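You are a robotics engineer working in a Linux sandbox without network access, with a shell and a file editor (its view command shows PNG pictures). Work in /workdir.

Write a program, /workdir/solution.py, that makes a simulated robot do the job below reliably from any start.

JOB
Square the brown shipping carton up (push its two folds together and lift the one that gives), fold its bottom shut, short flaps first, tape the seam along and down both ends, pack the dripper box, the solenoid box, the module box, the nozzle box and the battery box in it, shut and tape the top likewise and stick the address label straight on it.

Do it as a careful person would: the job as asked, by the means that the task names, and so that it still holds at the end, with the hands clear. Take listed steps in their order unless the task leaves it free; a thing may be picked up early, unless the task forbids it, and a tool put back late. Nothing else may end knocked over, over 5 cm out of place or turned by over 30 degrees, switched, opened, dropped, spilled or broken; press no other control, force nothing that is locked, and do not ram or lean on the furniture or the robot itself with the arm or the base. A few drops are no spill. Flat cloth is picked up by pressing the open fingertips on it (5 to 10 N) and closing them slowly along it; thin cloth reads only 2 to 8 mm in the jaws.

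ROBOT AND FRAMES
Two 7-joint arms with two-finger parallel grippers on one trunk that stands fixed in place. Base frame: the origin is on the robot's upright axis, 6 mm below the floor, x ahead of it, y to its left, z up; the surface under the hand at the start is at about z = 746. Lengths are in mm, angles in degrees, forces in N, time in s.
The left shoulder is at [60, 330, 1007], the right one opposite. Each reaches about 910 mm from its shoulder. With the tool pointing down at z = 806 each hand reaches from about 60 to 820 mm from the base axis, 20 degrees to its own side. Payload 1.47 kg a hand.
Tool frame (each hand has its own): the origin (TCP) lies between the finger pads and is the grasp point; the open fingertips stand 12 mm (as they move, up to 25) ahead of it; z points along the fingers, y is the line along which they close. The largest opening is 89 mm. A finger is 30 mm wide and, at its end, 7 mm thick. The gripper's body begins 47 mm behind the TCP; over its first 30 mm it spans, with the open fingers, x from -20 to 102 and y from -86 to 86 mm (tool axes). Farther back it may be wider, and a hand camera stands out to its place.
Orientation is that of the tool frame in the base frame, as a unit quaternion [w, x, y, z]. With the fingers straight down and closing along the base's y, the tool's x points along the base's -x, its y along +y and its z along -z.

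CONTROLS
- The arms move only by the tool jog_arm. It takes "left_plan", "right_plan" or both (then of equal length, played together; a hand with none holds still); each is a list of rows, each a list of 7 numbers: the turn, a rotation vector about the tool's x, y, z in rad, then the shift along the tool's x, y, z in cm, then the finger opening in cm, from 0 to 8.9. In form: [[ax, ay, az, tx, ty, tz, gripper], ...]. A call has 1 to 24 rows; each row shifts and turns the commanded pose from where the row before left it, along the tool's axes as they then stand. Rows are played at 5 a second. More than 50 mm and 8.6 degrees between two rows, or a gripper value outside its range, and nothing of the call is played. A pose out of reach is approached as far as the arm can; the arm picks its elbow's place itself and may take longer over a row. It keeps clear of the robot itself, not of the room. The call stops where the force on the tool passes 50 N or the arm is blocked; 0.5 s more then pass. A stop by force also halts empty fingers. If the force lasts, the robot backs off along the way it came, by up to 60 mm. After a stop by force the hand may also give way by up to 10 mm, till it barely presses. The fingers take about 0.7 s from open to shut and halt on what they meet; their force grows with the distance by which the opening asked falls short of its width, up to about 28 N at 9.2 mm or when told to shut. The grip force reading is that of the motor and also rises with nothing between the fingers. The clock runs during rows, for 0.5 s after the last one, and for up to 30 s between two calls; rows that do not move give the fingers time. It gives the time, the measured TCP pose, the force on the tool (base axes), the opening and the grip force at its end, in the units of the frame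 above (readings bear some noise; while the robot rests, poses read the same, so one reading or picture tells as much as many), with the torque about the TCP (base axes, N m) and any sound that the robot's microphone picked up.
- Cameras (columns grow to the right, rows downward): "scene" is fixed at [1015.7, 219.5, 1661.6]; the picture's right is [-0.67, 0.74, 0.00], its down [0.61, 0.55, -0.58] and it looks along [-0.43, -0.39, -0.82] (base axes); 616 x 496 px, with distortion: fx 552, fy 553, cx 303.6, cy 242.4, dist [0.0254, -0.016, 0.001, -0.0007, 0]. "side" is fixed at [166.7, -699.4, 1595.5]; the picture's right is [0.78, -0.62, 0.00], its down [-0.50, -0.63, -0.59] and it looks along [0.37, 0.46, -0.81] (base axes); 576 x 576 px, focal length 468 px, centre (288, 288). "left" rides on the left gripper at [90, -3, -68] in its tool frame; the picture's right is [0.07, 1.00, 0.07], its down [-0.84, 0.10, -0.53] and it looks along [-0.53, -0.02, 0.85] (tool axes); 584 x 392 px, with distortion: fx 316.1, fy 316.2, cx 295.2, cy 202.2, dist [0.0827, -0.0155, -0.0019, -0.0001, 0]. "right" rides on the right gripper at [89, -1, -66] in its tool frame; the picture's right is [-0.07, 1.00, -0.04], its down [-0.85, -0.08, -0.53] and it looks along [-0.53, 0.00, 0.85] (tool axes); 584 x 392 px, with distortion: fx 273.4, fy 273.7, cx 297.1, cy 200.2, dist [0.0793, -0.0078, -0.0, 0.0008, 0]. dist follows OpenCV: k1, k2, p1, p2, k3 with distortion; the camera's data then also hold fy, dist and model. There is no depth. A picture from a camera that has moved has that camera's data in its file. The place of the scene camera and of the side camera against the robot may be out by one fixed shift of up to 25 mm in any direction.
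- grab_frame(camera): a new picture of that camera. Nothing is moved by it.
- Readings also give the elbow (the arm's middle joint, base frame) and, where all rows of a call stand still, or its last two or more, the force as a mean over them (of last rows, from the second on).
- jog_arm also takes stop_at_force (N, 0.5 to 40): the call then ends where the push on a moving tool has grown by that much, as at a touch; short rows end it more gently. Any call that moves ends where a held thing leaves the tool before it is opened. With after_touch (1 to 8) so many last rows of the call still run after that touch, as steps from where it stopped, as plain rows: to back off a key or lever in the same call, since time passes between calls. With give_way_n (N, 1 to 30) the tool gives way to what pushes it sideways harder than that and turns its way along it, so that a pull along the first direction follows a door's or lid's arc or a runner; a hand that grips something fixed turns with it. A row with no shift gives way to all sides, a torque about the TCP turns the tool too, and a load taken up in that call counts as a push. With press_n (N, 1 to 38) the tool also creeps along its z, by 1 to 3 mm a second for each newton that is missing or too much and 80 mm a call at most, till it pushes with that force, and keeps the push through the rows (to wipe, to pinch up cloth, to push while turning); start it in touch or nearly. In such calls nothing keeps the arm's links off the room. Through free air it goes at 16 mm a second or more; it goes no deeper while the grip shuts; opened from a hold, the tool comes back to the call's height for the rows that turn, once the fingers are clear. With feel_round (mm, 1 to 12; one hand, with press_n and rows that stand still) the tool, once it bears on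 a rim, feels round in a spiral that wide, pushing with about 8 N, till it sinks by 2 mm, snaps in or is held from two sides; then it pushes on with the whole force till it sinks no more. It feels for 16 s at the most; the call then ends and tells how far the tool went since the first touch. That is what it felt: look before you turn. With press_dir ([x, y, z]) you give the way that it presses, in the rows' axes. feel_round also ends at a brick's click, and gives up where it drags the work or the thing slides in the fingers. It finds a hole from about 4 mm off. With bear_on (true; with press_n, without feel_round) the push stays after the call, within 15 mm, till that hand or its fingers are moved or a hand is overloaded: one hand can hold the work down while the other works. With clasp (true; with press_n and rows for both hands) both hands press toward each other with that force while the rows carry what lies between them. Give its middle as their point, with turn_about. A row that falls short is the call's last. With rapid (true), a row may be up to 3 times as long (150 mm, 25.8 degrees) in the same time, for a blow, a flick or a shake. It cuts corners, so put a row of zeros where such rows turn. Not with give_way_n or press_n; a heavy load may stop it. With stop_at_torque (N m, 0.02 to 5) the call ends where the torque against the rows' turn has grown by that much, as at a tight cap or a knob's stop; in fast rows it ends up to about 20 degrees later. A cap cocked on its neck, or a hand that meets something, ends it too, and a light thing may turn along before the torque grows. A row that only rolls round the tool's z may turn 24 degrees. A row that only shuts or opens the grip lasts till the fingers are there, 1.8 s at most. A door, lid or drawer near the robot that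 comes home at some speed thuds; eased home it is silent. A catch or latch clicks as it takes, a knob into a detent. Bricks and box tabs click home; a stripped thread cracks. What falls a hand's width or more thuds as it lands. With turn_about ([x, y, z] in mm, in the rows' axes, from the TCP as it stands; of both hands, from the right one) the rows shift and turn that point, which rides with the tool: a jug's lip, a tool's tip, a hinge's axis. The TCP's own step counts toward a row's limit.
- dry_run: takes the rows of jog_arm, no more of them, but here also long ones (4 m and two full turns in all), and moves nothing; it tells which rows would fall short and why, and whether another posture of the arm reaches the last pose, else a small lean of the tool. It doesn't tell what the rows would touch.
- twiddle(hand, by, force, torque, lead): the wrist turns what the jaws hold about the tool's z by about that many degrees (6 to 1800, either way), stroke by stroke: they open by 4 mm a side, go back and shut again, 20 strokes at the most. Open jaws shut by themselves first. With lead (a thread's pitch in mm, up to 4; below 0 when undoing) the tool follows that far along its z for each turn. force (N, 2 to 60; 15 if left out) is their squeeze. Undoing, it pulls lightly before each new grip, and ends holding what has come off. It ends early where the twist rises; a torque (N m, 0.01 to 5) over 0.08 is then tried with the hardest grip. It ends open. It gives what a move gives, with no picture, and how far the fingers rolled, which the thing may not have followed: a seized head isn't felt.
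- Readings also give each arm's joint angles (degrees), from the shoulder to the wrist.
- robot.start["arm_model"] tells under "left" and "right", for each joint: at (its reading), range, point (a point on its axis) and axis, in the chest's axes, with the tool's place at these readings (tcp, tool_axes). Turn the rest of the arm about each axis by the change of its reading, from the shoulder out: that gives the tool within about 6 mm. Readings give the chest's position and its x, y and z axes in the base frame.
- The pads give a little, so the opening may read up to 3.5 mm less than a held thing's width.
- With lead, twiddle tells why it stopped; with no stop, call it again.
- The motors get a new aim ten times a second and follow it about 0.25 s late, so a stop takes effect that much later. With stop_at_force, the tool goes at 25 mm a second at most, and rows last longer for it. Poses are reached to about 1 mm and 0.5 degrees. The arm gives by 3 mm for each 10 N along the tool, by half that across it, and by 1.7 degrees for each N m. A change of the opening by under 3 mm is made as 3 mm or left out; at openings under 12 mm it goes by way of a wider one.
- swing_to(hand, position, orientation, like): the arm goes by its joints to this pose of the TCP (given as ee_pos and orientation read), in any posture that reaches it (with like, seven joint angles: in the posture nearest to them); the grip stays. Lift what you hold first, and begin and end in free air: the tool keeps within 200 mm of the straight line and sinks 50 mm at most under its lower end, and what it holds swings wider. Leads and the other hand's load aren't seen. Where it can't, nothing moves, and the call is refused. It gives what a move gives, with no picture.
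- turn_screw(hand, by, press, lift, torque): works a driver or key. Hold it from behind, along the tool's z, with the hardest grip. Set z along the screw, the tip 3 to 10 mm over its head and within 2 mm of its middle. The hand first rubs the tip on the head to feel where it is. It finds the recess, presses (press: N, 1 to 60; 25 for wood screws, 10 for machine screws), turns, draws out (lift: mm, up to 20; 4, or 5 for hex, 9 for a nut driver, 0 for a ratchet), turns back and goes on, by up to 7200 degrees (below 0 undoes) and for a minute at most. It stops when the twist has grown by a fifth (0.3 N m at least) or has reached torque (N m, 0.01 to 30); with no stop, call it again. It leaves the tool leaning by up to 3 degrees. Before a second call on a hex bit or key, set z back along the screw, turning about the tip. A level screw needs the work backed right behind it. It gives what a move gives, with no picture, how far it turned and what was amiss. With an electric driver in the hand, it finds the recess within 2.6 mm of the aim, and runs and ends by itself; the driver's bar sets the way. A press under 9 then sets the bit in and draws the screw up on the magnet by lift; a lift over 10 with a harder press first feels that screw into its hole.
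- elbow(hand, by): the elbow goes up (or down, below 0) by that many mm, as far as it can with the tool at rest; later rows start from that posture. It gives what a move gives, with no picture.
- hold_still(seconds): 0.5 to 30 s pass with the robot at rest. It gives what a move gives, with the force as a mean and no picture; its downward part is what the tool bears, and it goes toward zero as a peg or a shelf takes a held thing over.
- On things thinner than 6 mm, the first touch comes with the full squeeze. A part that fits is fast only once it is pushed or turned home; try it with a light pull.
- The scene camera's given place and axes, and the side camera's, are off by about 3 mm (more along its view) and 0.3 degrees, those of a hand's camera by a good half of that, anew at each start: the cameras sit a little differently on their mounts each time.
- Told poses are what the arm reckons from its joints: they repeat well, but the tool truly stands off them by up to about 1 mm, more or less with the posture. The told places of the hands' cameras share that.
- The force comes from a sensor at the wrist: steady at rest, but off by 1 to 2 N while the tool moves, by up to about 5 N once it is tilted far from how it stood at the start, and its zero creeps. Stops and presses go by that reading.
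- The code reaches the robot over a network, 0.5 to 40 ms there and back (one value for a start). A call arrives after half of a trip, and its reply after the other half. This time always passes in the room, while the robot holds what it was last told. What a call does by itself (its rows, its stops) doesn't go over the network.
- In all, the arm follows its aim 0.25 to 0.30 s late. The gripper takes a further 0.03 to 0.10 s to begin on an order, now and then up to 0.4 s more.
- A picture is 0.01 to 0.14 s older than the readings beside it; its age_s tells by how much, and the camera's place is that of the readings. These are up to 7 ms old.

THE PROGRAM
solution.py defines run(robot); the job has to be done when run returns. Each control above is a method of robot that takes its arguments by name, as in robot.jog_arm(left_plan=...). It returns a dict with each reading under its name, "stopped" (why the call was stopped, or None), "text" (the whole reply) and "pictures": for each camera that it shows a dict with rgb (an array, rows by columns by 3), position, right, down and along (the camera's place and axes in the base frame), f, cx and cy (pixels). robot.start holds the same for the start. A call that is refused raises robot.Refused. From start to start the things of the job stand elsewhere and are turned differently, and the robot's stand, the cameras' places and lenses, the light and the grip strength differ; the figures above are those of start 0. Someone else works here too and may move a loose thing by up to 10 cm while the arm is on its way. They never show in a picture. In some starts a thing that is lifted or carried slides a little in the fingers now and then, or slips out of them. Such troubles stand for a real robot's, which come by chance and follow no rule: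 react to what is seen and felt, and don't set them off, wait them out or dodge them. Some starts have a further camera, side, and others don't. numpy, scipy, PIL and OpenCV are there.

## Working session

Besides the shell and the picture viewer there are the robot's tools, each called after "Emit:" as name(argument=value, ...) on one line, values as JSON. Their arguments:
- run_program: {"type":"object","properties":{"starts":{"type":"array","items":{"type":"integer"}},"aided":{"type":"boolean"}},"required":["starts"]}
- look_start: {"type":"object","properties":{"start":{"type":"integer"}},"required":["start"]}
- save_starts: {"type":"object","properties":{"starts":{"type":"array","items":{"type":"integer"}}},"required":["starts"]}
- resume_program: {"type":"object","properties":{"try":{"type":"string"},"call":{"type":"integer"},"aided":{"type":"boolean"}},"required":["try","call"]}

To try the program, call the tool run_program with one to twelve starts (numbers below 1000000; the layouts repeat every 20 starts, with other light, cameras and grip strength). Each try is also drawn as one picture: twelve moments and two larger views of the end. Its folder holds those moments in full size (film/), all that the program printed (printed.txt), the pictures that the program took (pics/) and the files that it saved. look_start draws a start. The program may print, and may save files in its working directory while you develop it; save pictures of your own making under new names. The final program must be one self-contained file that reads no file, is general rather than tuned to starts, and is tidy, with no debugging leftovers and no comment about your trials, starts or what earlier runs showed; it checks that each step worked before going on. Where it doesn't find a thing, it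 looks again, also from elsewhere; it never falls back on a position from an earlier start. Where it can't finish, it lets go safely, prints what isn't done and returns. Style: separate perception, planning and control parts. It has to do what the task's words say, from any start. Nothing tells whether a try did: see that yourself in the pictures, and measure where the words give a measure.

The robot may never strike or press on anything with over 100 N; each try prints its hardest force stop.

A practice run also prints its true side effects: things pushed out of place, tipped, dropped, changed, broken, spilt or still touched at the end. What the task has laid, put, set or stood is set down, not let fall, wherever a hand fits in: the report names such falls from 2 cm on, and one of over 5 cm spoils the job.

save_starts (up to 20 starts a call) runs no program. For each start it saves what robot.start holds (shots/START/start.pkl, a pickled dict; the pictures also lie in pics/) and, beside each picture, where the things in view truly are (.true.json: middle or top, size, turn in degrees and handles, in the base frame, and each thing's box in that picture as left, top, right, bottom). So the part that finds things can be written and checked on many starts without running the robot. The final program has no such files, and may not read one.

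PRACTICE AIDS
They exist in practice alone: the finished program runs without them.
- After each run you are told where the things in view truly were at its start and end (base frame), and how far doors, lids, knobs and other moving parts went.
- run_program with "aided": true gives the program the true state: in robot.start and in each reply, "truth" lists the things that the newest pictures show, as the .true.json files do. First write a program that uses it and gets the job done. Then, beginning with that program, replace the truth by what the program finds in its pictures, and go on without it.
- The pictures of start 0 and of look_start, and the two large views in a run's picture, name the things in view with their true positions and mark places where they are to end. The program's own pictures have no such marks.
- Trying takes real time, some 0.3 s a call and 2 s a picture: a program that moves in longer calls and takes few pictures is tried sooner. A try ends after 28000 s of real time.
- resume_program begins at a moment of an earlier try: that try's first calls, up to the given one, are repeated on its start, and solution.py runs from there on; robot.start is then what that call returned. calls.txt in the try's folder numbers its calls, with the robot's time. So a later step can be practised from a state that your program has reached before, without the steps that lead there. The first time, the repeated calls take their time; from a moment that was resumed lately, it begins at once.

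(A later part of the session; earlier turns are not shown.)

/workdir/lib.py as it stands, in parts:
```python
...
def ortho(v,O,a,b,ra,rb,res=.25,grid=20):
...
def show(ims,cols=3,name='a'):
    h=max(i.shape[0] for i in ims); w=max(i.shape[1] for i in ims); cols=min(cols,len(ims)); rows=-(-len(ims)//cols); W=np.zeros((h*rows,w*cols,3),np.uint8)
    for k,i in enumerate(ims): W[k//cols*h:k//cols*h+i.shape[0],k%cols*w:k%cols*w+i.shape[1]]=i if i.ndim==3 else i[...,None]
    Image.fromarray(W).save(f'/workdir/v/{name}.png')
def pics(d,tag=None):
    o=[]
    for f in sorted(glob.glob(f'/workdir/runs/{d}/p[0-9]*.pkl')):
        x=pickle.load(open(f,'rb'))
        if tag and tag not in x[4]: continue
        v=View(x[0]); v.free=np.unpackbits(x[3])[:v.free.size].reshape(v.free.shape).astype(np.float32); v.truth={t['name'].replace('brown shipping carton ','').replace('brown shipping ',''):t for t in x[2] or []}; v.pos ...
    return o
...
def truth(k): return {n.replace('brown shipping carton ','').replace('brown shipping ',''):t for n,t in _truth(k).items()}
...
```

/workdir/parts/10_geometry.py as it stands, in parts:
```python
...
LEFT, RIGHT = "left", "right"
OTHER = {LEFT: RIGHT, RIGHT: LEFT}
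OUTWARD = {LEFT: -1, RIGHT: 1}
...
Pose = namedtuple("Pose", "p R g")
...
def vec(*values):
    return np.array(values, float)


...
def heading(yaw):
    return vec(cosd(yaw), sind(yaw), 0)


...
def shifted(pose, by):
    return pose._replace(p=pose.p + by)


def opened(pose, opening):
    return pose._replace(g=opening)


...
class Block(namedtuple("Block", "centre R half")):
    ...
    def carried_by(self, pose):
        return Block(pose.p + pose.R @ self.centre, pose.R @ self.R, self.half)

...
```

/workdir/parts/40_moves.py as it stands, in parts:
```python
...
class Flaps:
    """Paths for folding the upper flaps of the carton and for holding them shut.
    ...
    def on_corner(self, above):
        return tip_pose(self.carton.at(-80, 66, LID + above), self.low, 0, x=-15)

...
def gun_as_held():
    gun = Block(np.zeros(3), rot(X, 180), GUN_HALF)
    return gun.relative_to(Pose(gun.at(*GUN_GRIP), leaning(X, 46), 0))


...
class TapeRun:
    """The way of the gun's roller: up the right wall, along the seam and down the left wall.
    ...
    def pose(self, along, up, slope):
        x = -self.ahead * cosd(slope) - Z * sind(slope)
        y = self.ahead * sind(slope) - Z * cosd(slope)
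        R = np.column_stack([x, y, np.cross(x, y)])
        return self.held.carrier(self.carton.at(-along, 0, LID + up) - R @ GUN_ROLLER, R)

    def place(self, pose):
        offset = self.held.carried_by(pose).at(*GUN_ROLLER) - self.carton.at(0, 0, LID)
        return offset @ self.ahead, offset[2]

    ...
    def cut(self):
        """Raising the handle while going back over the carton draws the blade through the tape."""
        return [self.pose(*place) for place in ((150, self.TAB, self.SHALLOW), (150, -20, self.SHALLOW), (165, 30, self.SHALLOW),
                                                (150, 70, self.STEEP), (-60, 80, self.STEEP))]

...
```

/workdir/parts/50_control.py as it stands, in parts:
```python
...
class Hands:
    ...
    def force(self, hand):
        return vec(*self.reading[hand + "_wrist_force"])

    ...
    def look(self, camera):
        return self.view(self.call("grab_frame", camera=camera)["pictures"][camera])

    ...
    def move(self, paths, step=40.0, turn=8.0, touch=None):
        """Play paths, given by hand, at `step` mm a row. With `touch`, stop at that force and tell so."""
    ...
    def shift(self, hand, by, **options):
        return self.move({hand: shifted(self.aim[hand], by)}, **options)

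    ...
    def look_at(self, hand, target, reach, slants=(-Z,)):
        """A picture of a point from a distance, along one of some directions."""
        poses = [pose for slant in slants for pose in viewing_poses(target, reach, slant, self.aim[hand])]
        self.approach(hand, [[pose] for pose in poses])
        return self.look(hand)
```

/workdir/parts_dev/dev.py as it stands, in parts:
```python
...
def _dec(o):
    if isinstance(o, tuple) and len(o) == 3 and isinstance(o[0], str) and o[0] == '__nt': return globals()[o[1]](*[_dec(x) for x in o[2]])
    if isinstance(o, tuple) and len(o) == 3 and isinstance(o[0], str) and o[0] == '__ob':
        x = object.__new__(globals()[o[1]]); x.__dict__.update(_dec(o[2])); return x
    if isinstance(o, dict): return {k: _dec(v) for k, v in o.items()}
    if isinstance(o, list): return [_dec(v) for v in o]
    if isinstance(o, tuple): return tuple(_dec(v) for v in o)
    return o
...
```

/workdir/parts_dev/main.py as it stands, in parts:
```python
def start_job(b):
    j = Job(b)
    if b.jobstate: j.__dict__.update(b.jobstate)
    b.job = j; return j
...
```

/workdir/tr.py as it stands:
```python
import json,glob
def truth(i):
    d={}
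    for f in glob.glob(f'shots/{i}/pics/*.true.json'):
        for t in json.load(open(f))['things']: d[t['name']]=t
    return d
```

Emit:
resume_program(try="033_start2", call=49, aided=true)

```text
start 2: the program ran to its end; ended at 618 s after 287 calls; force stops 0; side effects: pk module broken; picture: runs/036_start2/film.png
truly, at the start (base frame, mm): brown shipping carton middle [443.0, -189.0, 732.0], turned -88.0 degrees; dripper box middle [364.0, 100.0, 750.0], turned -92.0 degrees; brown shipping carton inside top [403.0, -190.0, 824.0], turned -88.0 degrees; solenoid box middle [390.0, 282.0, 752.0], turned 84.0 degrees; module box middle [434.0, 75.0, 747.0], turned 68.0 degrees; nozzle box middle [558.0, 97.0, 745.0], turned -40.0 degrees; battery box middle [467.0, 176.0, 741.0], turned 158.0 degrees; address label middle [687.0, 145.0, 806.0], turned -102.0 degrees; brown shipping carton left bottom flap middle [354.0, -172.0, 739.0], turned to 0.0 degrees (shut 90.0, open 0.0); brown shipping carton left wall middle [442.0, -169.0, 739.0], turned to 2.0 degrees (shut 90.0, open 0.0); brown shipping carton front bottom flap middle [351.0, -193.0, 732.0], turned to 0.0 degrees (shut 90.0, open 0.0); label feeder middle [712.0, 140.0, 768.0], turned -102.0 degrees; brown shipping carton left top flap middle [529.0, -165.0, 739.0], turned to 0.0 degrees (shut 90.0, open 0.0); brown shipping carton front top flap middle [534.0, -185.0, 732.0], turned to 0.0 degrees (shut 90.0, open 0.0); brown shipping carton back bottom flap middle [359.0, -372.0, 742.0], turned to 0.0 degrees (shut 90.0, open 0.0); brown shipping carton back wall middle [450.0, -369.0, 742.0], turned to 178.0 degrees (shut 90.0, open 0.0)
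truly, at the end (base frame, mm): brown shipping carton middle [574.0, -150.0, 778.0], turned -81.0 degrees; dripper box middle [490.0, -214.0, 757.0], turned -81.0 degrees; solenoid box middle [540.0, -113.0, 759.0], turned 100.0 degrees; address label middle [687.0, 145.0, 806.0], turned -102.0 degrees; red tape gun middle [585.0, -555.0, 759.0], turned 23.0 degrees; brown shipping carton left top flap middle [473.0, -101.0, 820.0], turned to 90.0 degrees (shut 90.0, open 0.0); brown shipping carton back top flap middle [438.0, -174.0, 823.0], turned to 90.2 degrees (shut 90.0, open 0.0); brown shipping carton front top flap middle [529.0, -158.0, 823.0], turned to 90.2 degrees (shut 90.0, open 0.0); brown shipping carton left wall middle [465.0, -56.0, 778.0], turned to 89.5 degrees (shut 90.0, open 0.0); brown shipping carton right top flap middle [494.0, -231.0, 820.0], turned to 90.0 degrees (shut 90.0, open 0.0); brown shipping carton back wall middle [393.0, -182.0, 778.0], turned to 90.5 degrees (shut 90.0, open 0.0); brown shipping carton left bottom flap middle [473.0, -101.0, 736.0], turned to 89.7 degrees (shut 90.0, open 0.0); brown shipping carton back bottom flap middle [438.0, -174.0, 732.0], turned to 90.0 degrees (shut 90.0, open 0.0); brown shipping carton front bottom flap middle [529.0, -158.0, 732.0], turned to 90.0 degrees (shut 90.0, open 0.0); brown shipping carton right wall middle [501.0, -276.0, 778.0], turned to 89.5 degrees (shut 90.0, open 0.0); brown shipping carton right bottom flap middle [494.0, -231.0, 736.0], turned to 89.7 degrees (shut 90.0, open 0.0)
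truly, parts that move: brown shipping carton left bottom flap turns from 90 (shut) to 0 (open) degrees: 0 at the start, -0.1 to 117.3 on the way, 89.7 at the end; brown shipping carton left wall turns from 90 (shut) to 0 (open) degrees: 2 at the start, 2 to 89.5 on the way, 89.5 at the end; brown shipping carton front bottom flap turns from 90 (shut) to 0 (open) degrees: 0 at the start, 0 to 90.3 on the way, 90 at the end; brown shipping carton left top flap turns from 90 (shut) to 0 (open) degrees: 0 at the start, 0 to 98.4 on the way, 90 at the end; brown shipping carton front top flap turns from 90 (shut) to 0 (open) degrees: 0 at the start, -1 to 90.3 on the way, 90.2 at the end; brown shipping carton back bottom flap turns from 90 (shut) to 0 (open) degrees: 0 at the start, -1.5 to 90.3 on the way, 90 at the end; brown shipping carton back wall turns from 90 (shut) to 0 (open) degrees: 178 at the start, 90.5 to 178 on the way, 90.5 at the end; brown shipping carton right bottom flap turns from 90 (shut) to 0 (open) degrees: 0 at the start, -0.1 to 115.8 on the way, 89.7 at the end
6.87333292312735
== #81 t176 cpu1 fold the bottom shut
gun in hand off [ 0.1 -0.3 -0.5] True
#103 {'heard': 'rip, rip, rip'}
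#104 {'heard': 'rip, rip'}
#109 {'heard': 'rip, rip, rip'}
#110 {'heard': 'rip'}
#117 {'heard': 'rip'}
#119 {'heard': 'snap'}
#130 taped  carton [393.0, -180.0, 867.0] -80.0 90 bbf=90 fbf=90 lbf=90 lw=90 rbf=90
   off [0.2 1.  0. ] 0.0 True z 136.87333292312735
== #130 t258 cpu2 tape the bottom
#158 open  carton [573.0, -149.0, 778.0] -81.0 90 bbf=90 fbf=90 rbf=90 rw=90
   off [-0.9  0.6  0. ] -1.0 True z 47.87333292312735
== #159 t315 cpu5 turn the carton over
#179 open  carton [573.0, -149.0, 778.0] -81.0 90 lbf=90 lw=90 rw=90
   off [0. 0. 0.] 0.0 True z 47.87333292312735
   dripper [-2.9 -2.  -2.1] 0
== #179 t349 cpu5 pack the dripper box
#200 open  carton [573.0, -149.0, 778.0] -81.0 90 lbf=90 lw=90 rw=90
   off [0. 0. 0.] 0.0 True z 47.87333292312735
   dripper [-2.9 -2.  -2.1] 0   solenoid [ 0.3 -1.3 -1.6] 1
== #200 t383 cpu6 pack the solenoid box
#206 {'heard': 'crack'}
#220 open  carton [573.0, -149.0, 778.0] -81.0 90 lbf=90 lw=90 rw=90
   off [0. 0. 0.] 0.0 True z 47.87333292312735
   dripper [-2.9 -2.  -2.1] 0   solenoid [ 0.3 -1.3 -1.6] 1   module [-1.6  1.9 -2.1] -1
== #220 t422 cpu6 pack the module box
#239 open  carton [573.0, -149.0, 778.0] -81.0 90 lbf=90 lw=90 rw=90
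   off [0. 0. 0.] 0.0 True z 47.87333292312735
   dripper [-2.9 -2.  -2.1] 0   solenoid [ 0.3 -1.3 -1.6] 1   module [-1.6  1.9 -2.1] -1   nozzle [-0.5  1.5 -2.1] 0
== #239 t448 cpu6 pack the nozzle box
#255 open  carton [573.0, -149.0, 778.0] -81.0 90 lbf=90 lw=90 rw=90
   off [0. 0. 0.] 0.0 True z 47.87333292312735
   dripper [-2.9 -2.  -2.1] 0   solenoid [ 0.3 -1.3 -1.6] 1   module [-1.6  1.9 -2.1] -1   nozzle [-0.5  1.5 -2.1] 0   battery [ 0.7 -0.7 -2.1] 0
== #255 t474 cpu6 pack the battery box
#289 shut  carton [573.0, -150.0, 778.0] -81.0 90 bbf=90 btf=90 fbf=90 ftf=90 lbf=90 ltf=90 lw=90
   off [ 1.  -0.2  0. ] 0.0 True z 47.87333292312735
== #289 t542 cpu7 fold the top shut
gun in hand off [-0.  -0.5 -1.9] True
#311 {'heard': 'rip, snap, rip, rip, rip'}
#312 {'heard': 'rip, rip'}
#317 {'heard': 'rip, rip, rip'}
#318 {'heard': 'rip, rip'}
#325 {'heard': 'rip'}
#327 {'heard': 'snap'}
#336 taped  carton [574.0, -150.0, 778.0] -81.0 90 bbf=90 btf=90 fbf=90 ftf=90 lbf=90 ltf=90 lw=90 rbf=90 rtf=90 rw=90
   off [0.2 1.  0. ] 0.0 True z 47.87333292312735
== #336 t618 cpu7 tape the top
EXC stick_label:1658 Failed('not written')
#336 end, real 582s cpu 7s
```

```bash
cd /workdir; grep -E '^#(16[4-7]|18[4-7]|20[4-8]|22[5-8]|24[3-7]|9[7-9]|10[0-4]|30[4-9]|31[0-2]) ' runs/036_start2/trace.txt | cut -c1-150
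```

```text
#97 t200 jog_a tape.bear | r [ 507.1 -303.5 1063.7] F[-0.1 -1.7 -4.9] w21.8 
#98 t200 jog_a tape.bear | r [ 506.3 -302.2 1063.9] F[ 0.5 -3.6 -5.2] w21.8 
#99 t201 jog_a tape.bear | r [ 506.5 -301.1 1063.8] F[ 0.4 -3.7 -4.6] w21.8 
#100 t202 jog_a tape.bear | r [ 506.4 -300.5 1064. ] F[ 0.2 -4.2 -4.8] w21.8 
#101 t202 jog_a tape.bear | r [ 506.3 -299.7 1063.9] F[ 0.1 -4.5 -4.6] w21.8 
#102 t203 jog_a tape.bear | r [ 506.1 -299.1 1063.9] F[ 0.5 -4.8 -4.6] w21.8 
#103 t207 jog_a tape.move | r [ 500.  -265.1 1127.6] F[-0.1 -1.9  2.1] w21.8 {'heard': 'rip, rip, rip'}
#104 t210 jog_a tape.move | r [ 484.  -171.1 1127.5] F[ 0.  -1.7  2. ] w21.8 {'heard': 'rip, rip'}
#164 t322 jog_a lift_box.move | l [364.2 105.2 769.2] F[ 0.3 -0.2 -0.2] w71.0 
#165 t323 jog_a lift_box.grip | l [364.2 105.1 769.6] F[0.2 0.  0.3] w47.2 
#166 t324 jog_a lift_box.shift | l [364.4 105.6 778.9] F[ 0.1 -0.2 -0.8] w47.2 
#167 t326 jog_a lift_box.shift | l [364.4 105.9 879.3] F[ 0.6 -0.6 -0.9] w47.2 
#184 t355 jog_a lift_box.move | l [390.1 281.4 815.1] F[ 0.2 -0.4 -0.2] w64.7 
#185 t357 jog_a lift_box.move | l [390.4 280.8 770.4] F[ 0.  -0.3  0.1] w64.7 
#186 t358 jog_a lift_box.grip | l [390.3 280.8 770.6] F[-0.4 -0.1  0.5] w42.1 
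#187 t360 jog_a lift_box.shift | l [389.7 280.9 780.2] F[ 0.5 -0.2 -1.4] w42.1 
#204 t391 jog_a lift_box.move | l [433.   75.8 805.4] F[ 0.3 -0.2 -0.2] w65.9 
#205 t393 jog_a lift_box.move | l [433.1  75.7 760.9] F[ 0.3 -0.2  0.1] w65.9 
#206 t395 jog_a lift_box.grip | l [433.1  75.8 761.4] F[ 0.3 -0.3  0.2] w40.6 {'heard': 'crack'}
#207 t396 jog_a lift_box.shift | l [434.   75.3 771.5] F[ 0.3 -0.3 -0.3] w40.6 
#208 t397 jog_a lift_box.shift | l [433.1  75.7 871. ] F[ 0.2 -0.3 -0.5] w40.6 
#225 t428 jog_a lift_box.move | l [558.6  96.6 801.8] F[-0.1 -0.3  0. ] w63.6 
#226 t430 jog_a lift_box.move | l [558.6  97.1 756.7] F[0. 0. 0.] w63.6 
#227 t432 jog_a lift_box.grip | l [558.3  96.2 757.3] F[0.  0.  0.3] w37.8 
#228 t433 jog_a lift_box.shift | l [558.3  96.3 767.1] F[ 0.1  0.1 -0.2] w37.8 
#243 t454 jog_a lift_box.move | l [466.7 176.2 801.3] F[ 0.2 -0.4  0.1] w74.9 
#244 t456 jog_a lift_box.move | l [466.3 176.  756.5] F[ 0.4 -0.3  0.2] w74.9 
#245 t459 jog_a lift_box.grip | l [466.1 176.1 756.4] F[ 0.5 -0.1  0.1] w53.0 
#246 t460 jog_a lift_box.shift | l [466.3 175.6 766.9] F[ 0.3 -0.2 -1.1] w53.0 
#247 t461 jog_a lift_box.shift | l [466.  176.1 866.5] F[ 0.2 -0.2 -0.8] w53.0 
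#304 t564 jog_a tape.bear | r [ 505.7 -308.   975. ] F[-0.6 -0.1 -4.9] w21.8 
#305 t565 jog_a tape.bear | r [ 505.7 -305.   974.4] F[-0.2 -0.2 -5.3] w21.8 
#306 t566 jog_a tape.bear | r [ 505.2 -303.1  974.3] F[-0.4 -1.4 -4.9] w21.8 
#307 t566 jog_a tape.bear | r [ 504.7 -300.9  974.8] F[-0.4 -3.4 -5.2] w21.8 
#308 t567 jog_a tape.bear | r [ 504.6 -300.1  974.9] F[ 0.  -3.9 -4.8] w21.8 
#309 t568 jog_a tape.bear | r [ 504.7 -299.6  975. ] F[ 0.1 -4.1 -4.7] w21.8 
#310 t569 jog_a tape.bear | r [ 504.2 -299.   975. ] F[ 0.6 -4.8 -4.2] w21.8 
#311 t572 jog_a tape.move | r [ 499.6 -266.5 1038.7] F[-0.4 -1.1  1.8] w21.8 {'heard': 'rip, snap, rip, rip, rip'}
#312 t576 jog_a tape.move | r [ 483.7 -171.7 1038.7] F[-0.4 -1.5  3.4] w21.8 {'heard': 'rip, rip'}
```

View /workdir/runs/036_start2/film.png

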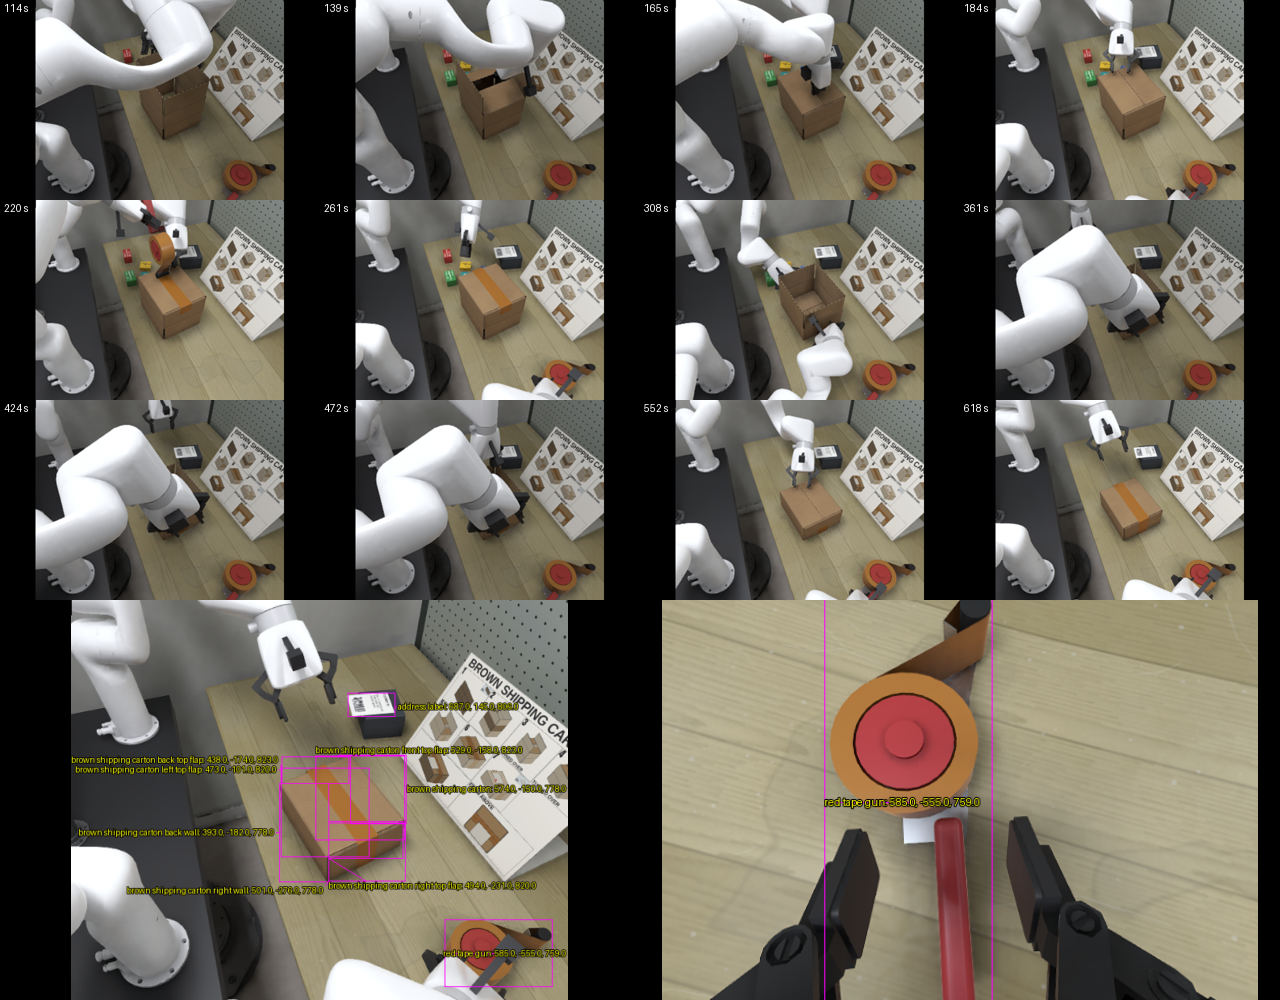

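```bash
cd /workdir && ls runs/036_start2/film runs/036_start2/*.pkl | tr '\n' ' '; python3 - <<'E'
from lib import *
ims=[]
for f in ('05_261s','11_618s'):
    im=np.array(Image.open(glob.glob(f'runs/036_start2/film/{f}*')[0]).convert('RGB')); h,w=im.shape[:2]
    ims.append(cv2.resize(im[int(h*.3):int(h*.75),int(w*.42):int(w*.78)],(520,420),interpolation=cv2.INTER_CUBIC))
for v in pics('036_start2'):
    if '0130' in v.file or '0336' in v.file: ims.append(v.rgb)
show(ims,2)
E
```

```text
runs/036_start2/p0081_right.pkl runs/036_start2/p0083_right.pkl runs/036_start2/p0093_right.pkl runs/036_start2/p0130_left.pkl runs/036_start2/p0158_left.pkl runs/036_start2/p0161_left.pkl runs/036_start2/p0179_left.pkl runs/036_start2/p0182_left.pkl runs/036_start2/p0200_left.pkl runs/036_start2/p0202_left.pkl runs/036_start2/p0220_left.pkl runs/036_start2/p0223_left.pkl runs/036_start2/p0239_left.pkl runs/036_start2/p0241_left.pkl runs/036_start2/p0255_left.pkl runs/036_start2/p0289_right.pkl runs/036_start2/p0291_right.pkl runs/036_start2/p0301_right.pkl runs/036_start2/p0336_left.pkl runs/036_start2/st2.pkl  runs/036_start2/film: 00_114s.png 01_139s.png 02_165s.png 03_184s.png 04_220s.png 05_261s.png 06_308s.png 07_361s.png 08_424s.png 09_472s.png 10_552s.png 11_618s.png 
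```

View /workdir/v/a.png

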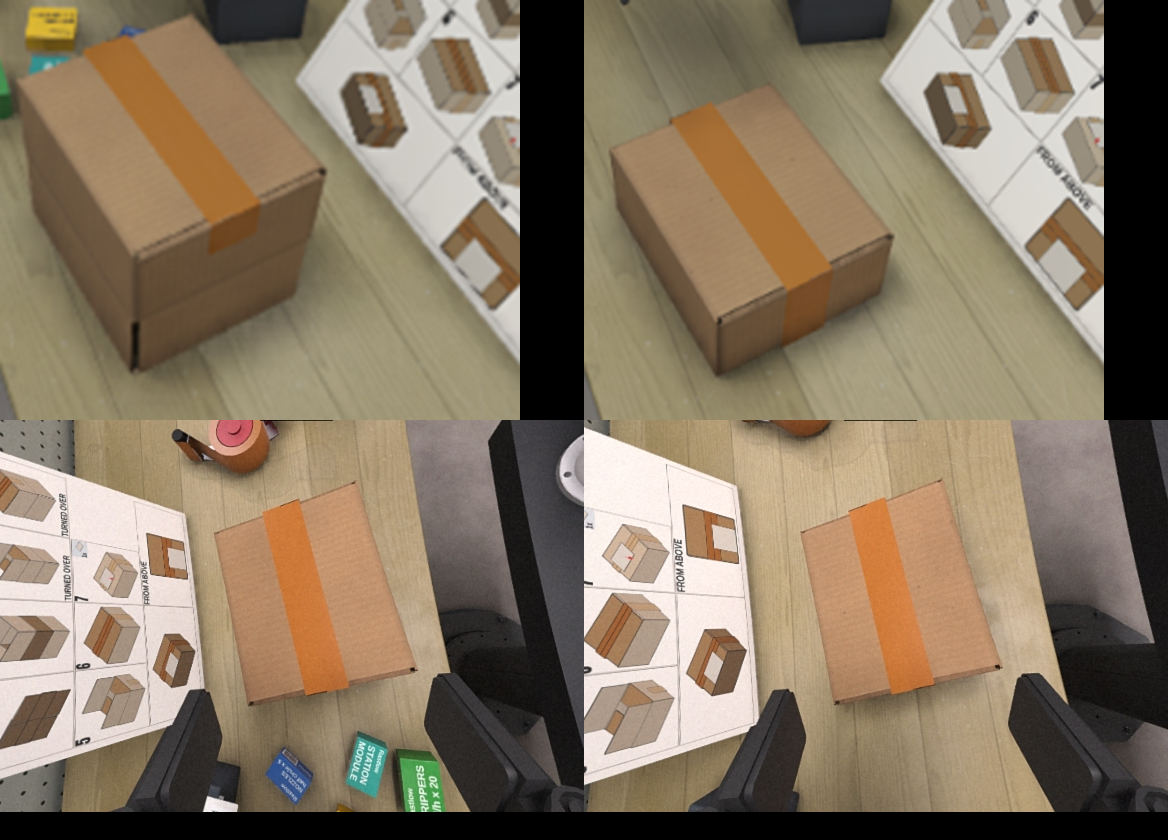

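```bash
cd /workdir && cat > parts_dev/x7.py <<'E'
def main(b):
    j = start_job(b); way = TapeRun(j.carton, gun_as_held())
    for i in range(12):
        b.shift(RIGHT, Z * 4); print(np.round(way.place(b.pose(RIGHT)), 1), b.force(RIGHT))
    print(b.reading['text'][-400:])
E
./b "aided x7" 036_start2 310
```

```text
(no output)
```

Emit:
resume_program(try="036_start2", call=310)

```text
start 2: the program ran to its end; ended at 578 s after 12 calls; force stops 0; side effects: pk module broken; pk carton back top is still touched; pk carton front top is still touched; pk gun is still touched; picture: runs/037_start2/film.png
truly, at the start (base frame, mm): brown shipping carton middle [443.0, -189.0, 732.0], turned -88.0 degrees; dripper box middle [364.0, 100.0, 750.0], turned -92.0 degrees; brown shipping carton inside top [403.0, -190.0, 824.0], turned -88.0 degrees; solenoid box middle [390.0, 282.0, 752.0], turned 84.0 degrees; module box middle [434.0, 75.0, 747.0], turned 68.0 degrees; nozzle box middle [558.0, 97.0, 745.0], turned -40.0 degrees; battery box middle [467.0, 176.0, 741.0], turned 158.0 degrees; address label middle [687.0, 145.0, 806.0], turned -102.0 degrees; brown shipping carton left bottom flap middle [354.0, -172.0, 739.0], turned to 0.0 degrees (shut 90.0, open 0.0); brown shipping carton left wall middle [442.0, -169.0, 739.0], turned to 2.0 degrees (shut 90.0, open 0.0); brown shipping carton front bottom flap middle [351.0, -193.0, 732.0], turned to 0.0 degrees (shut 90.0, open 0.0); label feeder middle [712.0, 140.0, 768.0], turned -102.0 degrees; brown shipping carton left top flap middle [529.0, -165.0, 739.0], turned to 0.0 degrees (shut 90.0, open 0.0); brown shipping carton front top flap middle [534.0, -185.0, 732.0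], turned to 0.0 degrees (shut 90.0, open 0.0); brown shipping carton back bottom flap middle [359.0, -372.0, 742.0], turned to 0.0 degrees (shut 90.0, open 0.0); brown shipping carton back wall middle [450.0, -369.0, 742.0], turned to 178.0 degrees (shut 90.0, open 0.0)
truly, at the end (base frame, mm): brown shipping carton middle [573.0, -150.0, 778.0], turned -81.0 degrees; dripper box middle [490.0, -213.0, 757.0], turned -81.0 degrees; solenoid box middle [540.0, -112.0, 759.0], turned 100.0 degrees; module box middle [415.0, -131.0, 754.0], turned -82.0 degrees; address label middle [687.0, 145.0, 806.0], turned -102.0 degrees; brown shipping carton left top flap middle [472.0, -100.0, 820.0], turned to 90.0 degrees (shut 90.0, open 0.0); brown shipping carton left wall middle [464.0, -55.0, 778.0], turned to 89.5 degrees (shut 90.0, open 0.0); red tape gun middle [507.0, -322.0, 967.0], turned -88.0 degrees; brown shipping carton front top flap middle [528.0, -157.0, 823.0], turned to 90.3 degrees (shut 90.0, open 0.0); brown shipping carton back top flap middle [437.0, -174.0, 823.0], turned to 90.3 degrees (shut 90.0, open 0.0); brown shipping carton left bottom flap middle [472.0, -100.0, 736.0], turned to 89.7 degrees (shut 90.0, open 0.0); brown shipping carton front bottom flap middle [528.0, -157.0, 732.0], turned to 90.0 degrees (shut 90.0, open 0.0); brown shipping carton back wall middle [392.0, -181.0, 778.0], turned to 90.5 degrees (shut 90.0, open 0.0); brown shipping carton back bottom flap middle [437.0, -174.0, 732.0], turned to 90.0 degrees (shut 90.0, open 0.0); brown shipping carton right top flap middle [493.0, -231.0, 820.0], turned to 90.0 degrees (shut 90.0, open 0.0); brown shipping carton right bottom flap middle [493.0, -231.0, 736.0],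 turned to 89.7 degrees (shut 90.0, open 0.0)
truly, parts that move: brown shipping carton left bottom flap turns from 90 (shut) to 0 (open) degrees: 0 at the start, -0.1 to 117.3 on the way, 89.7 at the end; brown shipping carton left wall turns from 90 (shut) to 0 (open) degrees: 2 at the start, 2 to 89.5 on the way, 89.5 at the end; brown shipping carton front bottom flap turns from 90 (shut) to 0 (open) degrees: 0 at the start, 0 to 90.3 on the way, 90 at the end; brown shipping carton left top flap turns from 90 (shut) to 0 (open) degrees: 0 at the start, 0 to 98.4 on the way, 90 at the end; brown shipping carton front top flap turns from 90 (shut) to 0 (open) degrees: 0 at the start, -1 to 90.3 on the way, 90.3 at the end; brown shipping carton back bottom flap turns from 90 (shut) to 0 (open) degrees: 0 at the start, -1.5 to 90.3 on the way, 90 at the end; brown shipping carton back wall turns from 90 (shut) to 0 (open) degrees: 178 at the start, 90.5 to 178 on the way, 90.5 at the end; brown shipping carton right bottom flap turns from 90 (shut) to 0 (open) degrees: 0 at the start, -0.1 to 115.8 on the way, 89.7 at the end
#311 {'heard': 'rip'}
[-123.4  -52.7] [ 0.1 -4.4 -5.4]
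#312 {'heard': 'snap, rip'}
[-123.2  -48.5] [ 0.1 -4.2 -5. ]
[-123.  -44.] [ 0.  -4.6 -5.1]
#314 {'heard': 'rip'}
[-123.1  -40.2] [ 0.1 -4.2 -5.5]
[-123.   -36.3] [ 0.2 -4.6 -5.4]
[-123.   -32.2] [ 0.1 -4.3 -5.1]
[-122.9  -28.1] [ 0.2 -4.3 -5.4]
[-123.2  -24.1] [ 0.3 -4.8 -5.4]
#319 {'heard': 'rip'}
[-123.1  -20.3] [ 0.2 -4.5 -5.4]
[-123.1  -16.3] [ 0.8 -4.  -5.4]
[-123.1  -12.3] [ 0.  -4.5 -5.2]
[-122.8   -8.1] [ 0.2 -4.1 -5.1]
22]
right_wrist_force: [0.2, -4.1, -5.1]
right_torque: [-0.67, -0.26, 0.11]
right_width: 21.8
right_grip_force: 28.0
right_joint angles: [51.5, -42.8, -47.0, 150.2, -70.0, 29.9, -137.3]
right_elbow: [-18.2, -489.0, 1246.1]
right joints allow a turn about the tool's z of: [360.0, -40.0]
chest position: [0.1, -0.0, 1007.0]
chest axes: [[1.0, 0.0, 0.0001], [0.0, 1.0, 0.0001], [-0.0001, -0.0001, 1.0]]
#322 end, real 18s cpu 1s
```

```bash
cd /workdir && cat > parts_dev/x7.py <<'E'
def ends(j):
    b = j.hands
    for h in OTHER:
        out = j.carton.R[:, 0] * OUTWARD[h]
        b.look_at(h, j.carton.centre + out * 112 + Z * 15, 190, [-out - Z * k for k in (.55, .7, .9)])
def main(b):
    j = start_job(b); ends(j)
E
./b "aided x7" 036_start2 336
```

```text
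(no output)
```

Emit:
resume_program(try="036_start2", call=336)

```text
start 2: the program ran to its end; ended at 627 s after 5 calls; force stops 0; side effects: pk module broken; picture: runs/038_start2/film.png
truly, at the start (base frame, mm): brown shipping carton middle [443.0, -189.0, 732.0], turned -88.0 degrees; dripper box middle [364.0, 100.0, 750.0], turned -92.0 degrees; brown shipping carton inside top [403.0, -190.0, 824.0], turned -88.0 degrees; solenoid box middle [390.0, 282.0, 752.0], turned 84.0 degrees; module box middle [434.0, 75.0, 747.0], turned 68.0 degrees; nozzle box middle [558.0, 97.0, 745.0], turned -40.0 degrees; battery box middle [467.0, 176.0, 741.0], turned 158.0 degrees; address label middle [687.0, 145.0, 806.0], turned -102.0 degrees; brown shipping carton left bottom flap middle [354.0, -172.0, 739.0], turned to 0.0 degrees (shut 90.0, open 0.0); brown shipping carton left wall middle [442.0, -169.0, 739.0], turned to 2.0 degrees (shut 90.0, open 0.0); brown shipping carton front bottom flap middle [351.0, -193.0, 732.0], turned to 0.0 degrees (shut 90.0, open 0.0); label feeder middle [712.0, 140.0, 768.0], turned -102.0 degrees; brown shipping carton left top flap middle [529.0, -165.0, 739.0], turned to 0.0 degrees (shut 90.0, open 0.0); brown shipping carton front top flap middle [534.0, -185.0, 732.0], turned to 0.0 degrees (shut 90.0, open 0.0); brown shipping carton back bottom flap middle [359.0, -372.0, 742.0], turned to 0.0 degrees (shut 90.0, open 0.0); brown shipping carton back wall middle [450.0, -369.0, 742.0], turned to 178.0 degrees (shut 90.0, open 0.0)
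truly, at the end (base frame, mm): brown shipping carton middle [574.0, -150.0, 778.0], turned -81.0 degrees; address label middle [687.0, 145.0, 806.0], turned -102.0 degrees; brown shipping carton right wall middle [501.0, -276.0, 778.0], turned to 89.5 degrees (shut 90.0, open 0.0); brown shipping carton left wall middle [465.0, -56.0, 778.0], turned to 89.5 degrees (shut 90.0, open 0.0); brown shipping carton left top flap middle [473.0, -101.0, 820.0], turned to 90.0 degrees (shut 90.0, open 0.0); brown shipping carton right top flap middle [494.0, -231.0, 820.0], turned to 90.0 degrees (shut 90.0, open 0.0); brown shipping carton right bottom flap middle [494.0, -231.0, 736.0], turned to 89.7 degrees (shut 90.0, open 0.0); brown shipping carton left bottom flap middle [473.0, -101.0, 736.0], turned to 89.7 degrees (shut 90.0, open 0.0); brown shipping carton back top flap middle [438.0, -174.0, 823.0], turned to 90.2 degrees (shut 90.0, open 0.0); brown shipping carton front top flap middle [529.0, -158.0, 823.0], turned to 90.2 degrees (shut 90.0, open 0.0); brown shipping carton back wall middle [393.0, -182.0, 778.0], turned to 90.5 degrees (shut 90.0, open 0.0); red tape gun middle [585.0, -555.0, 759.0], turned 23.0 degrees; label feeder middle [712.0, 140.0, 768.0], turned -102.0 degrees; leaflet middle [834.0, -196.0, 863.0], turned -84.0 degrees
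truly, parts that move: brown shipping carton left bottom flap turns from 90 (shut) to 0 (open) degrees: 0 at the start, 0 to 89.7 on the way, 89.7 at the end; brown shipping carton left wall turns from 90 (shut) to 0 (open) degrees: 2 at the start, 2 to 89.5 on the way, 89.5 at the end; brown shipping carton front bottom flap turns from 90 (shut) to 0 (open) degrees: 0 at the start, 0 to 0 on the way, 0 at the end; brown shipping carton left top flap turns from 90 (shut) to 0 (open) degrees: 0 at the start, 0 to 90 on the way, 90 at the end; brown shipping carton front top flap turns from 90 (shut) to 0 (open) degrees: 0 at the start, 0 to 90.3 on the way, 90.2 at the end; brown shipping carton back bottom flap turns from 90 (shut) to 0 (open) degrees: 0 at the start, 0 to 0 on the way, 0 at the end; brown shipping carton back wall turns from 90 (shut) to 0 (open) degrees: 178 at the start, 90.5 to 178 on the way, 90.5 at the end; brown shipping carton back top flap turns from 90 (shut) to 0 (open) degrees: 90.3 at the start, 90.2 to 90.3 on the way, 90.2 at the end
#341 end, real 7s cpu 1s
```

```bash
cd /workdir && python3 - <<'E'
from lib import *
show([cv2.resize(v.rgb[40:290,110:480],None,fx=1.8,fy=1.8,interpolation=cv2.INTER_CUBIC) for v in pics('038_start2')],2)
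E
```

```text
(no output)
```

View /workdir/v/a.png

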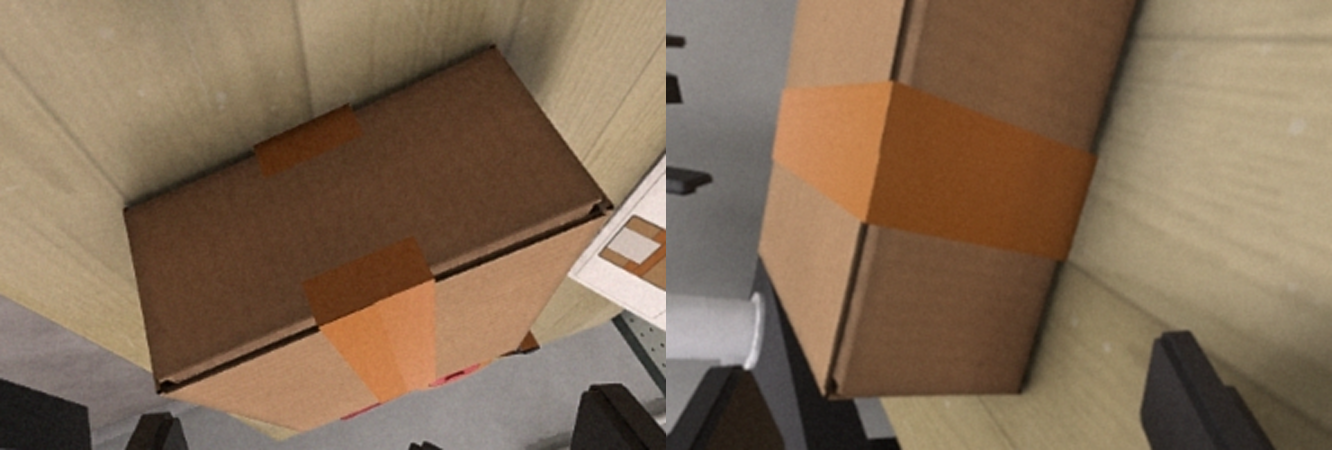

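```bash
cd /workdir; grep -E '^#(11[0-9]|32[2-7]) ' runs/036_start2/trace.txt | cut -c1-150; python3 - <<'E'
from lib import *
RESUME=None; exec(open('parts_dev/dev.py').read().split('def _who')[0])
f=open('runs/036_start2/st2.pkl','rb'); pickle.load(f)
try:
    while True:
        n,x=pickle.load(f)
        if 113<=n<=119 or 323<=n<=327:
            aim,T,S,s0,ob,lo,rd,js=_dec(x); way=TapeRun(js['carton'],gun_as_held())
            w,a,b,c=rd['right_orientation']; P=Pose(vec(*rd['right_ee_pos']),Rotation.from_quat([a,b,c,w]).as_matrix(),0)
            g=way.held.carried_by(P); print(n,np.round(way.place(P),1),np.round(way.place(aim['right']),1),'slope',round(math.degrees(math.asin(-g.R[2,0])),1),rd['right_torque'],T['carton']['centre'],(vec(*T['red tape gun']['centre'])-g.centre)@g.R)
except EOFError: pass
v=[v for v in pics('036_start2') if '0083' in v.file][0]; t=v.truth['red tape gun']; a=heading(t['yaw']); 
show([ortho(v,vec(*t['centre'])+Z*z,a,heading(t['yaw']-90),(-60,170),(-75,85),.33) for z in (25,-25)],2)
E
```

```text
#110 t225 jog_a tape.move | r [ 437.8   91.4 1057.3] F[-0.3 -0.3 -5. ] w21.8 {'heard': 'rip'}
#111 t226 jog_a tape.bear | r [ 438.9   87.6 1057.1] F[-0.1 -0.2 -5.1] w21.8 
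#112 t227 jog_a tape.bear | r [ 439.4   85.5 1057.7] F[-0.3 -0.5 -5.1] w21.8 
#113 t227 jog_a tape.bear | r [ 438.7   83.2 1058.2] F[-0.4  1.8 -4.4] w21.8 
#114 t228 jog_a tape.bear | r [ 439.6   81.7 1058.3] F[-0.8  2.5 -4.2] w21.8 
#115 t229 jog_a tape.bear | r [ 439.6   81.7 1058.3] F[-0.8  2.3 -4.2] w21.8 
#116 t230 jog_a tape.bear | r [ 439.5   81.1 1058. ] F[-0.9  3.5 -3.8] w21.8 
#117 t232 jog_a tape.move | r [ 439.    80.5 1020.8] F[-0.9  3.  -4.3] w21.8 {'heard': 'rip'}
#118 t235 jog_a tape.move | r [ 453.7    1.7 1169.5] F[-0.2 -0.4 -5. ] w21.8 
#119 t238 jog_a tape.move | r [ 495.9 -239.7 1198.1] F[-0.1 -0.4 -5. ] w21.8 {'heard': 'snap'}
#322 t594 jog_a tape.bear | r [442.4  83.  967.3] F[-1.2  2.4 -3.9] w21.8 
#323 t594 jog_a tape.bear | r [442.7  81.9 967.8] F[-1.6  3.2 -4.2] w21.8 
#324 t595 jog_a tape.bear | r [442.7  81.6 967.5] F[-1.9  3.7 -3.7] w21.8 
#325 t597 jog_a tape.move | r [442.1  81.4 930.8] F[-0.8  3.1 -3.9] w21.8 {'heard': 'rip'}
#326 t600 jog_a tape.move | r [ 455.5    0.8 1079.6] F[-0.6 -0.4 -4.9] w21.8 
#327 t604 jog_a tape.move | r [ 495.6 -240.5 1110. ] F[-0.5 -0.7 -5.3] w21.8 {'heard': 'snap'}
113 [126.  -18.2] [124. -18.] slope 42.2 [0.43, -0.1, 0.01] [393.0, -180.0, 867.0] [-0.4 -0.4 -0.2]
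114 [125.1 -18.7] [122.7 -18. ] slope 42.4 [0.59, -0.02, -0.03] [393.0, -180.0, 867.0] [-0.1 -0.8 -0.8]
115 [125.1 -18.7] [121.7 -18. ] slope 42.4 [0.6, -0.01, -0.01] [393.0, -180.0, 867.0] [ 0.5 -0.  -0.8]
116 [124.8 -19.2] [120.7 -18. ] slope 42.5 [0.61, 0.01, -0.1] [394.0, -180.0, 867.0] [-0.1  0.  -0.6]
117 [124.6 -56.6] [120.7 -55. ] slope 42.6 [0.62, -0.06, 0.0] [394.0, -181.0, 867.0] [ 0.1 -0.5 -0.3]
118 [151.7  50.9] [151.2  51.5] slope 75.3 [0.2, -0.07, 0.04] [394.0, -181.0, 867.0] [-0.3 -0.4 -1.1]
119 [-58.8  79.7] [-60.  80.] slope 85.0 [0.14, -0.08, 0.04] [393.0, -181.0, 867.0] [-0.2 -0.1 -0.5]
323 [125.1 -21.2] [122.5 -18. ] slope 42.4 [0.59, -0.1, 0.1] [574.0, -150.0, 778.0] [ 0.2 -0.4 -1.7]
324 [125.2 -21.8] [121.9 -18. ] slope 42.6 [0.61, -0.1, 0.11] [574.0, -150.0, 778.0] [-0.3 -0.6 -1.6]
325 [124.5 -58. ] [121.9 -55. ] slope 42.4 [0.61, -0.13, 0.16] [574.0, -150.0, 778.0] [-0.1 -0.1 -1.3]
326 [149.5  49.1] [151.2  51.5] slope 75.0 [0.16, -0.16, 0.06] [574.0, -150.0, 778.0] [-0.1 -0.  -1.6]
327 [-60.6  79.4] [-60.  80.] slope 84.7 [0.18, -0.19, 0.08] [574.0, -150.0, 778.0] [-0.1 -0.8 -1.1]Traceback (most recent call last):
  File "<stdin>", line 12, in <module>
KeyError: 'red tape gun'
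```

View /workdir/v/a.png

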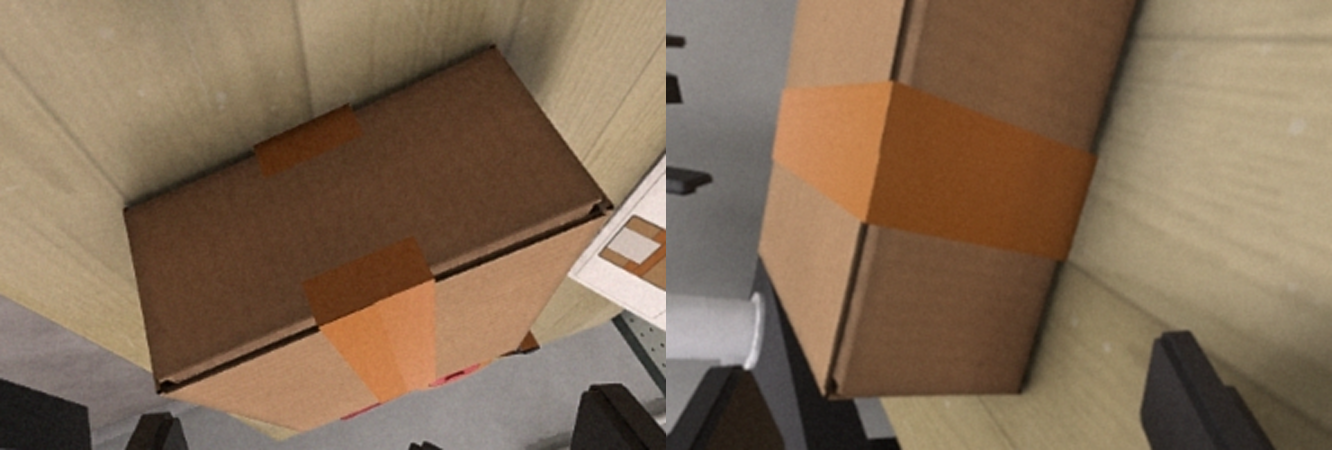

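```bash
cd /workdir && cat >> parts_dev/x7.py <<'E'
def main(b):
    j = start_job(b); way = TapeRun(j.carton, gun_as_held()); f = Flaps(j.carton)
    b.move({RIGHT: way.pose(140, -55, 42)}, step=5)
    b.move({LEFT: [f.on_corner(30), shifted(f.on_corner(20), -f.u * 110 + f.n * 40), opened(shifted(f.on_corner(-30), -f.u * 130 + f.n * 50), 80)]})
    b.look(LEFT); b.look(RIGHT)
    for p in way.cut()[1:]:
        b.move({RIGHT: p}, step=15); b.look(LEFT)
E
./b "aided x7" 036_start2 325
```

```text
(no output)
```

Emit:
resume_program(try="036_start2", call=325)

```text
start 2: the program ran to its end; ended at 609 s after 12 calls; force stops 0; side effects: pk module broken; pk gun is still touched; picture: runs/039_start2/film.png
truly, at the start (base frame, mm): brown shipping carton middle [443.0, -189.0, 732.0], turned -88.0 degrees; dripper box middle [364.0, 100.0, 750.0], turned -92.0 degrees; brown shipping carton inside top [403.0, -190.0, 824.0], turned -88.0 degrees; solenoid box middle [390.0, 282.0, 752.0], turned 84.0 degrees; module box middle [434.0, 75.0, 747.0], turned 68.0 degrees; nozzle box middle [558.0, 97.0, 745.0], turned -40.0 degrees; battery box middle [467.0, 176.0, 741.0], turned 158.0 degrees; address label middle [687.0, 145.0, 806.0], turned -102.0 degrees; brown shipping carton left bottom flap middle [354.0, -172.0, 739.0], turned to 0.0 degrees (shut 90.0, open 0.0); brown shipping carton left wall middle [442.0, -169.0, 739.0], turned to 2.0 degrees (shut 90.0, open 0.0); brown shipping carton front bottom flap middle [351.0, -193.0, 732.0], turned to 0.0 degrees (shut 90.0, open 0.0); label feeder middle [712.0, 140.0, 768.0], turned -102.0 degrees; brown shipping carton left top flap middle [529.0, -165.0, 739.0], turned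 to 0.0 degrees (shut 90.0, open 0.0); brown shipping carton front top flap middle [534.0, -185.0, 732.0], turned to 0.0 degrees (shut 90.0, open 0.0); brown shipping carton back bottom flap middle [359.0, -372.0, 742.0], turned to 0.0 degrees (shut 90.0, open 0.0); brown shipping carton back wall middle [450.0, -369.0, 742.0], turned to 178.0 degrees (shut 90.0, open 0.0)
truly, at the end (base frame, mm): brown shipping carton middle [574.0, -150.0, 778.0], turned -81.0 degrees; solenoid box middle [540.0, -112.0, 759.0], turned 100.0 degrees; address label middle [687.0, 145.0, 806.0], turned -102.0 degrees; red tape gun middle [498.0, -264.0, 1053.0], turned -88.0 degrees; label feeder middle [712.0, 140.0, 768.0], turned -102.0 degrees; brown shipping carton left wall middle [465.0, -56.0, 778.0], turned to 89.5 degrees (shut 90.0, open 0.0); brown shipping carton left top flap middle [473.0, -101.0, 820.0], turned to 90.0 degrees (shut 90.0, open 0.0); brown shipping carton front top flap middle [529.0, -158.0, 823.0], turned to 90.2 degrees (shut 90.0, open 0.0); brown shipping carton back top flap middle [438.0, -174.0, 823.0], turned to 90.2 degrees (shut 90.0, open 0.0); brown shipping carton right top flap middle [494.0, -231.0, 820.0], turned to 90.0 degrees (shut 90.0, open 0.0); brown shipping carton back wall middle [393.0, -182.0, 778.0], turned to 90.5 degrees (shut 90.0, open 0.0); brown shipping carton right wall middle [501.0, -276.0, 778.0], turned to 89.5 degrees (shut 90.0, open 0.0); leaflet middle [834.0, -196.0, 863.0], turned -84.0 degrees
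truly, parts that move: brown shipping carton left bottom flap turns from 90 (shut) to 0 (open) degrees: 0 at the start, 0 to 0 on the way, 0 at the end; brown shipping carton left wall turns from 90 (shut) to 0 (open) degrees: 2 at the start, 2 to 89.5 on the way, 89.5 at the end; brown shipping carton front bottom flap turns from 90 (shut) to 0 (open) degrees: 0 at the start, 0 to 0 on the way, 0 at the end; brown shipping carton left top flap turns from 90 (shut) to 0 (open) degrees: 0 at the start, 0 to 90 on the way, 90 at the end; brown shipping carton front top flap turns from 90 (shut) to 0 (open) degrees: 0 at the start, 0 to 90.3 on the way, 90.2 at the end; brown shipping carton back bottom flap turns from 90 (shut) to 0 (open) degrees: 0 at the start, 0 to 0 on the way, 0 at the end; brown shipping carton back wall turns from 90 (shut) to 0 (open) degrees: 178 at the start, 90.5 to 178 on the way, 90.5 at the end; brown shipping carton back top flap turns from 90 (shut) to 0 (open) degrees: 90.3 at the start, 90.2 to 90.3 on the way, 90.2 at the end
#327 {'the left forearm leant on something, up to 16 N': ''}
#330 {'the left forearm leant on something, up to 11 N': ''}
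#332 {'the left forearm leant on something, up to 12 N': ''}
#334 {'the left forearm leant on something, up to 18 N': ''}
#336 {'the left forearm leant on something, up to 16 N': '', 'heard': 'snap'}
#337 end, real 18s cpu 1s
```

```bash
cd /workdir && python3 - <<'E'
from lib import *
show([v.rgb[:,40:540] for v in pics('039_start2')],3)
E
```

```text
(no output)
```

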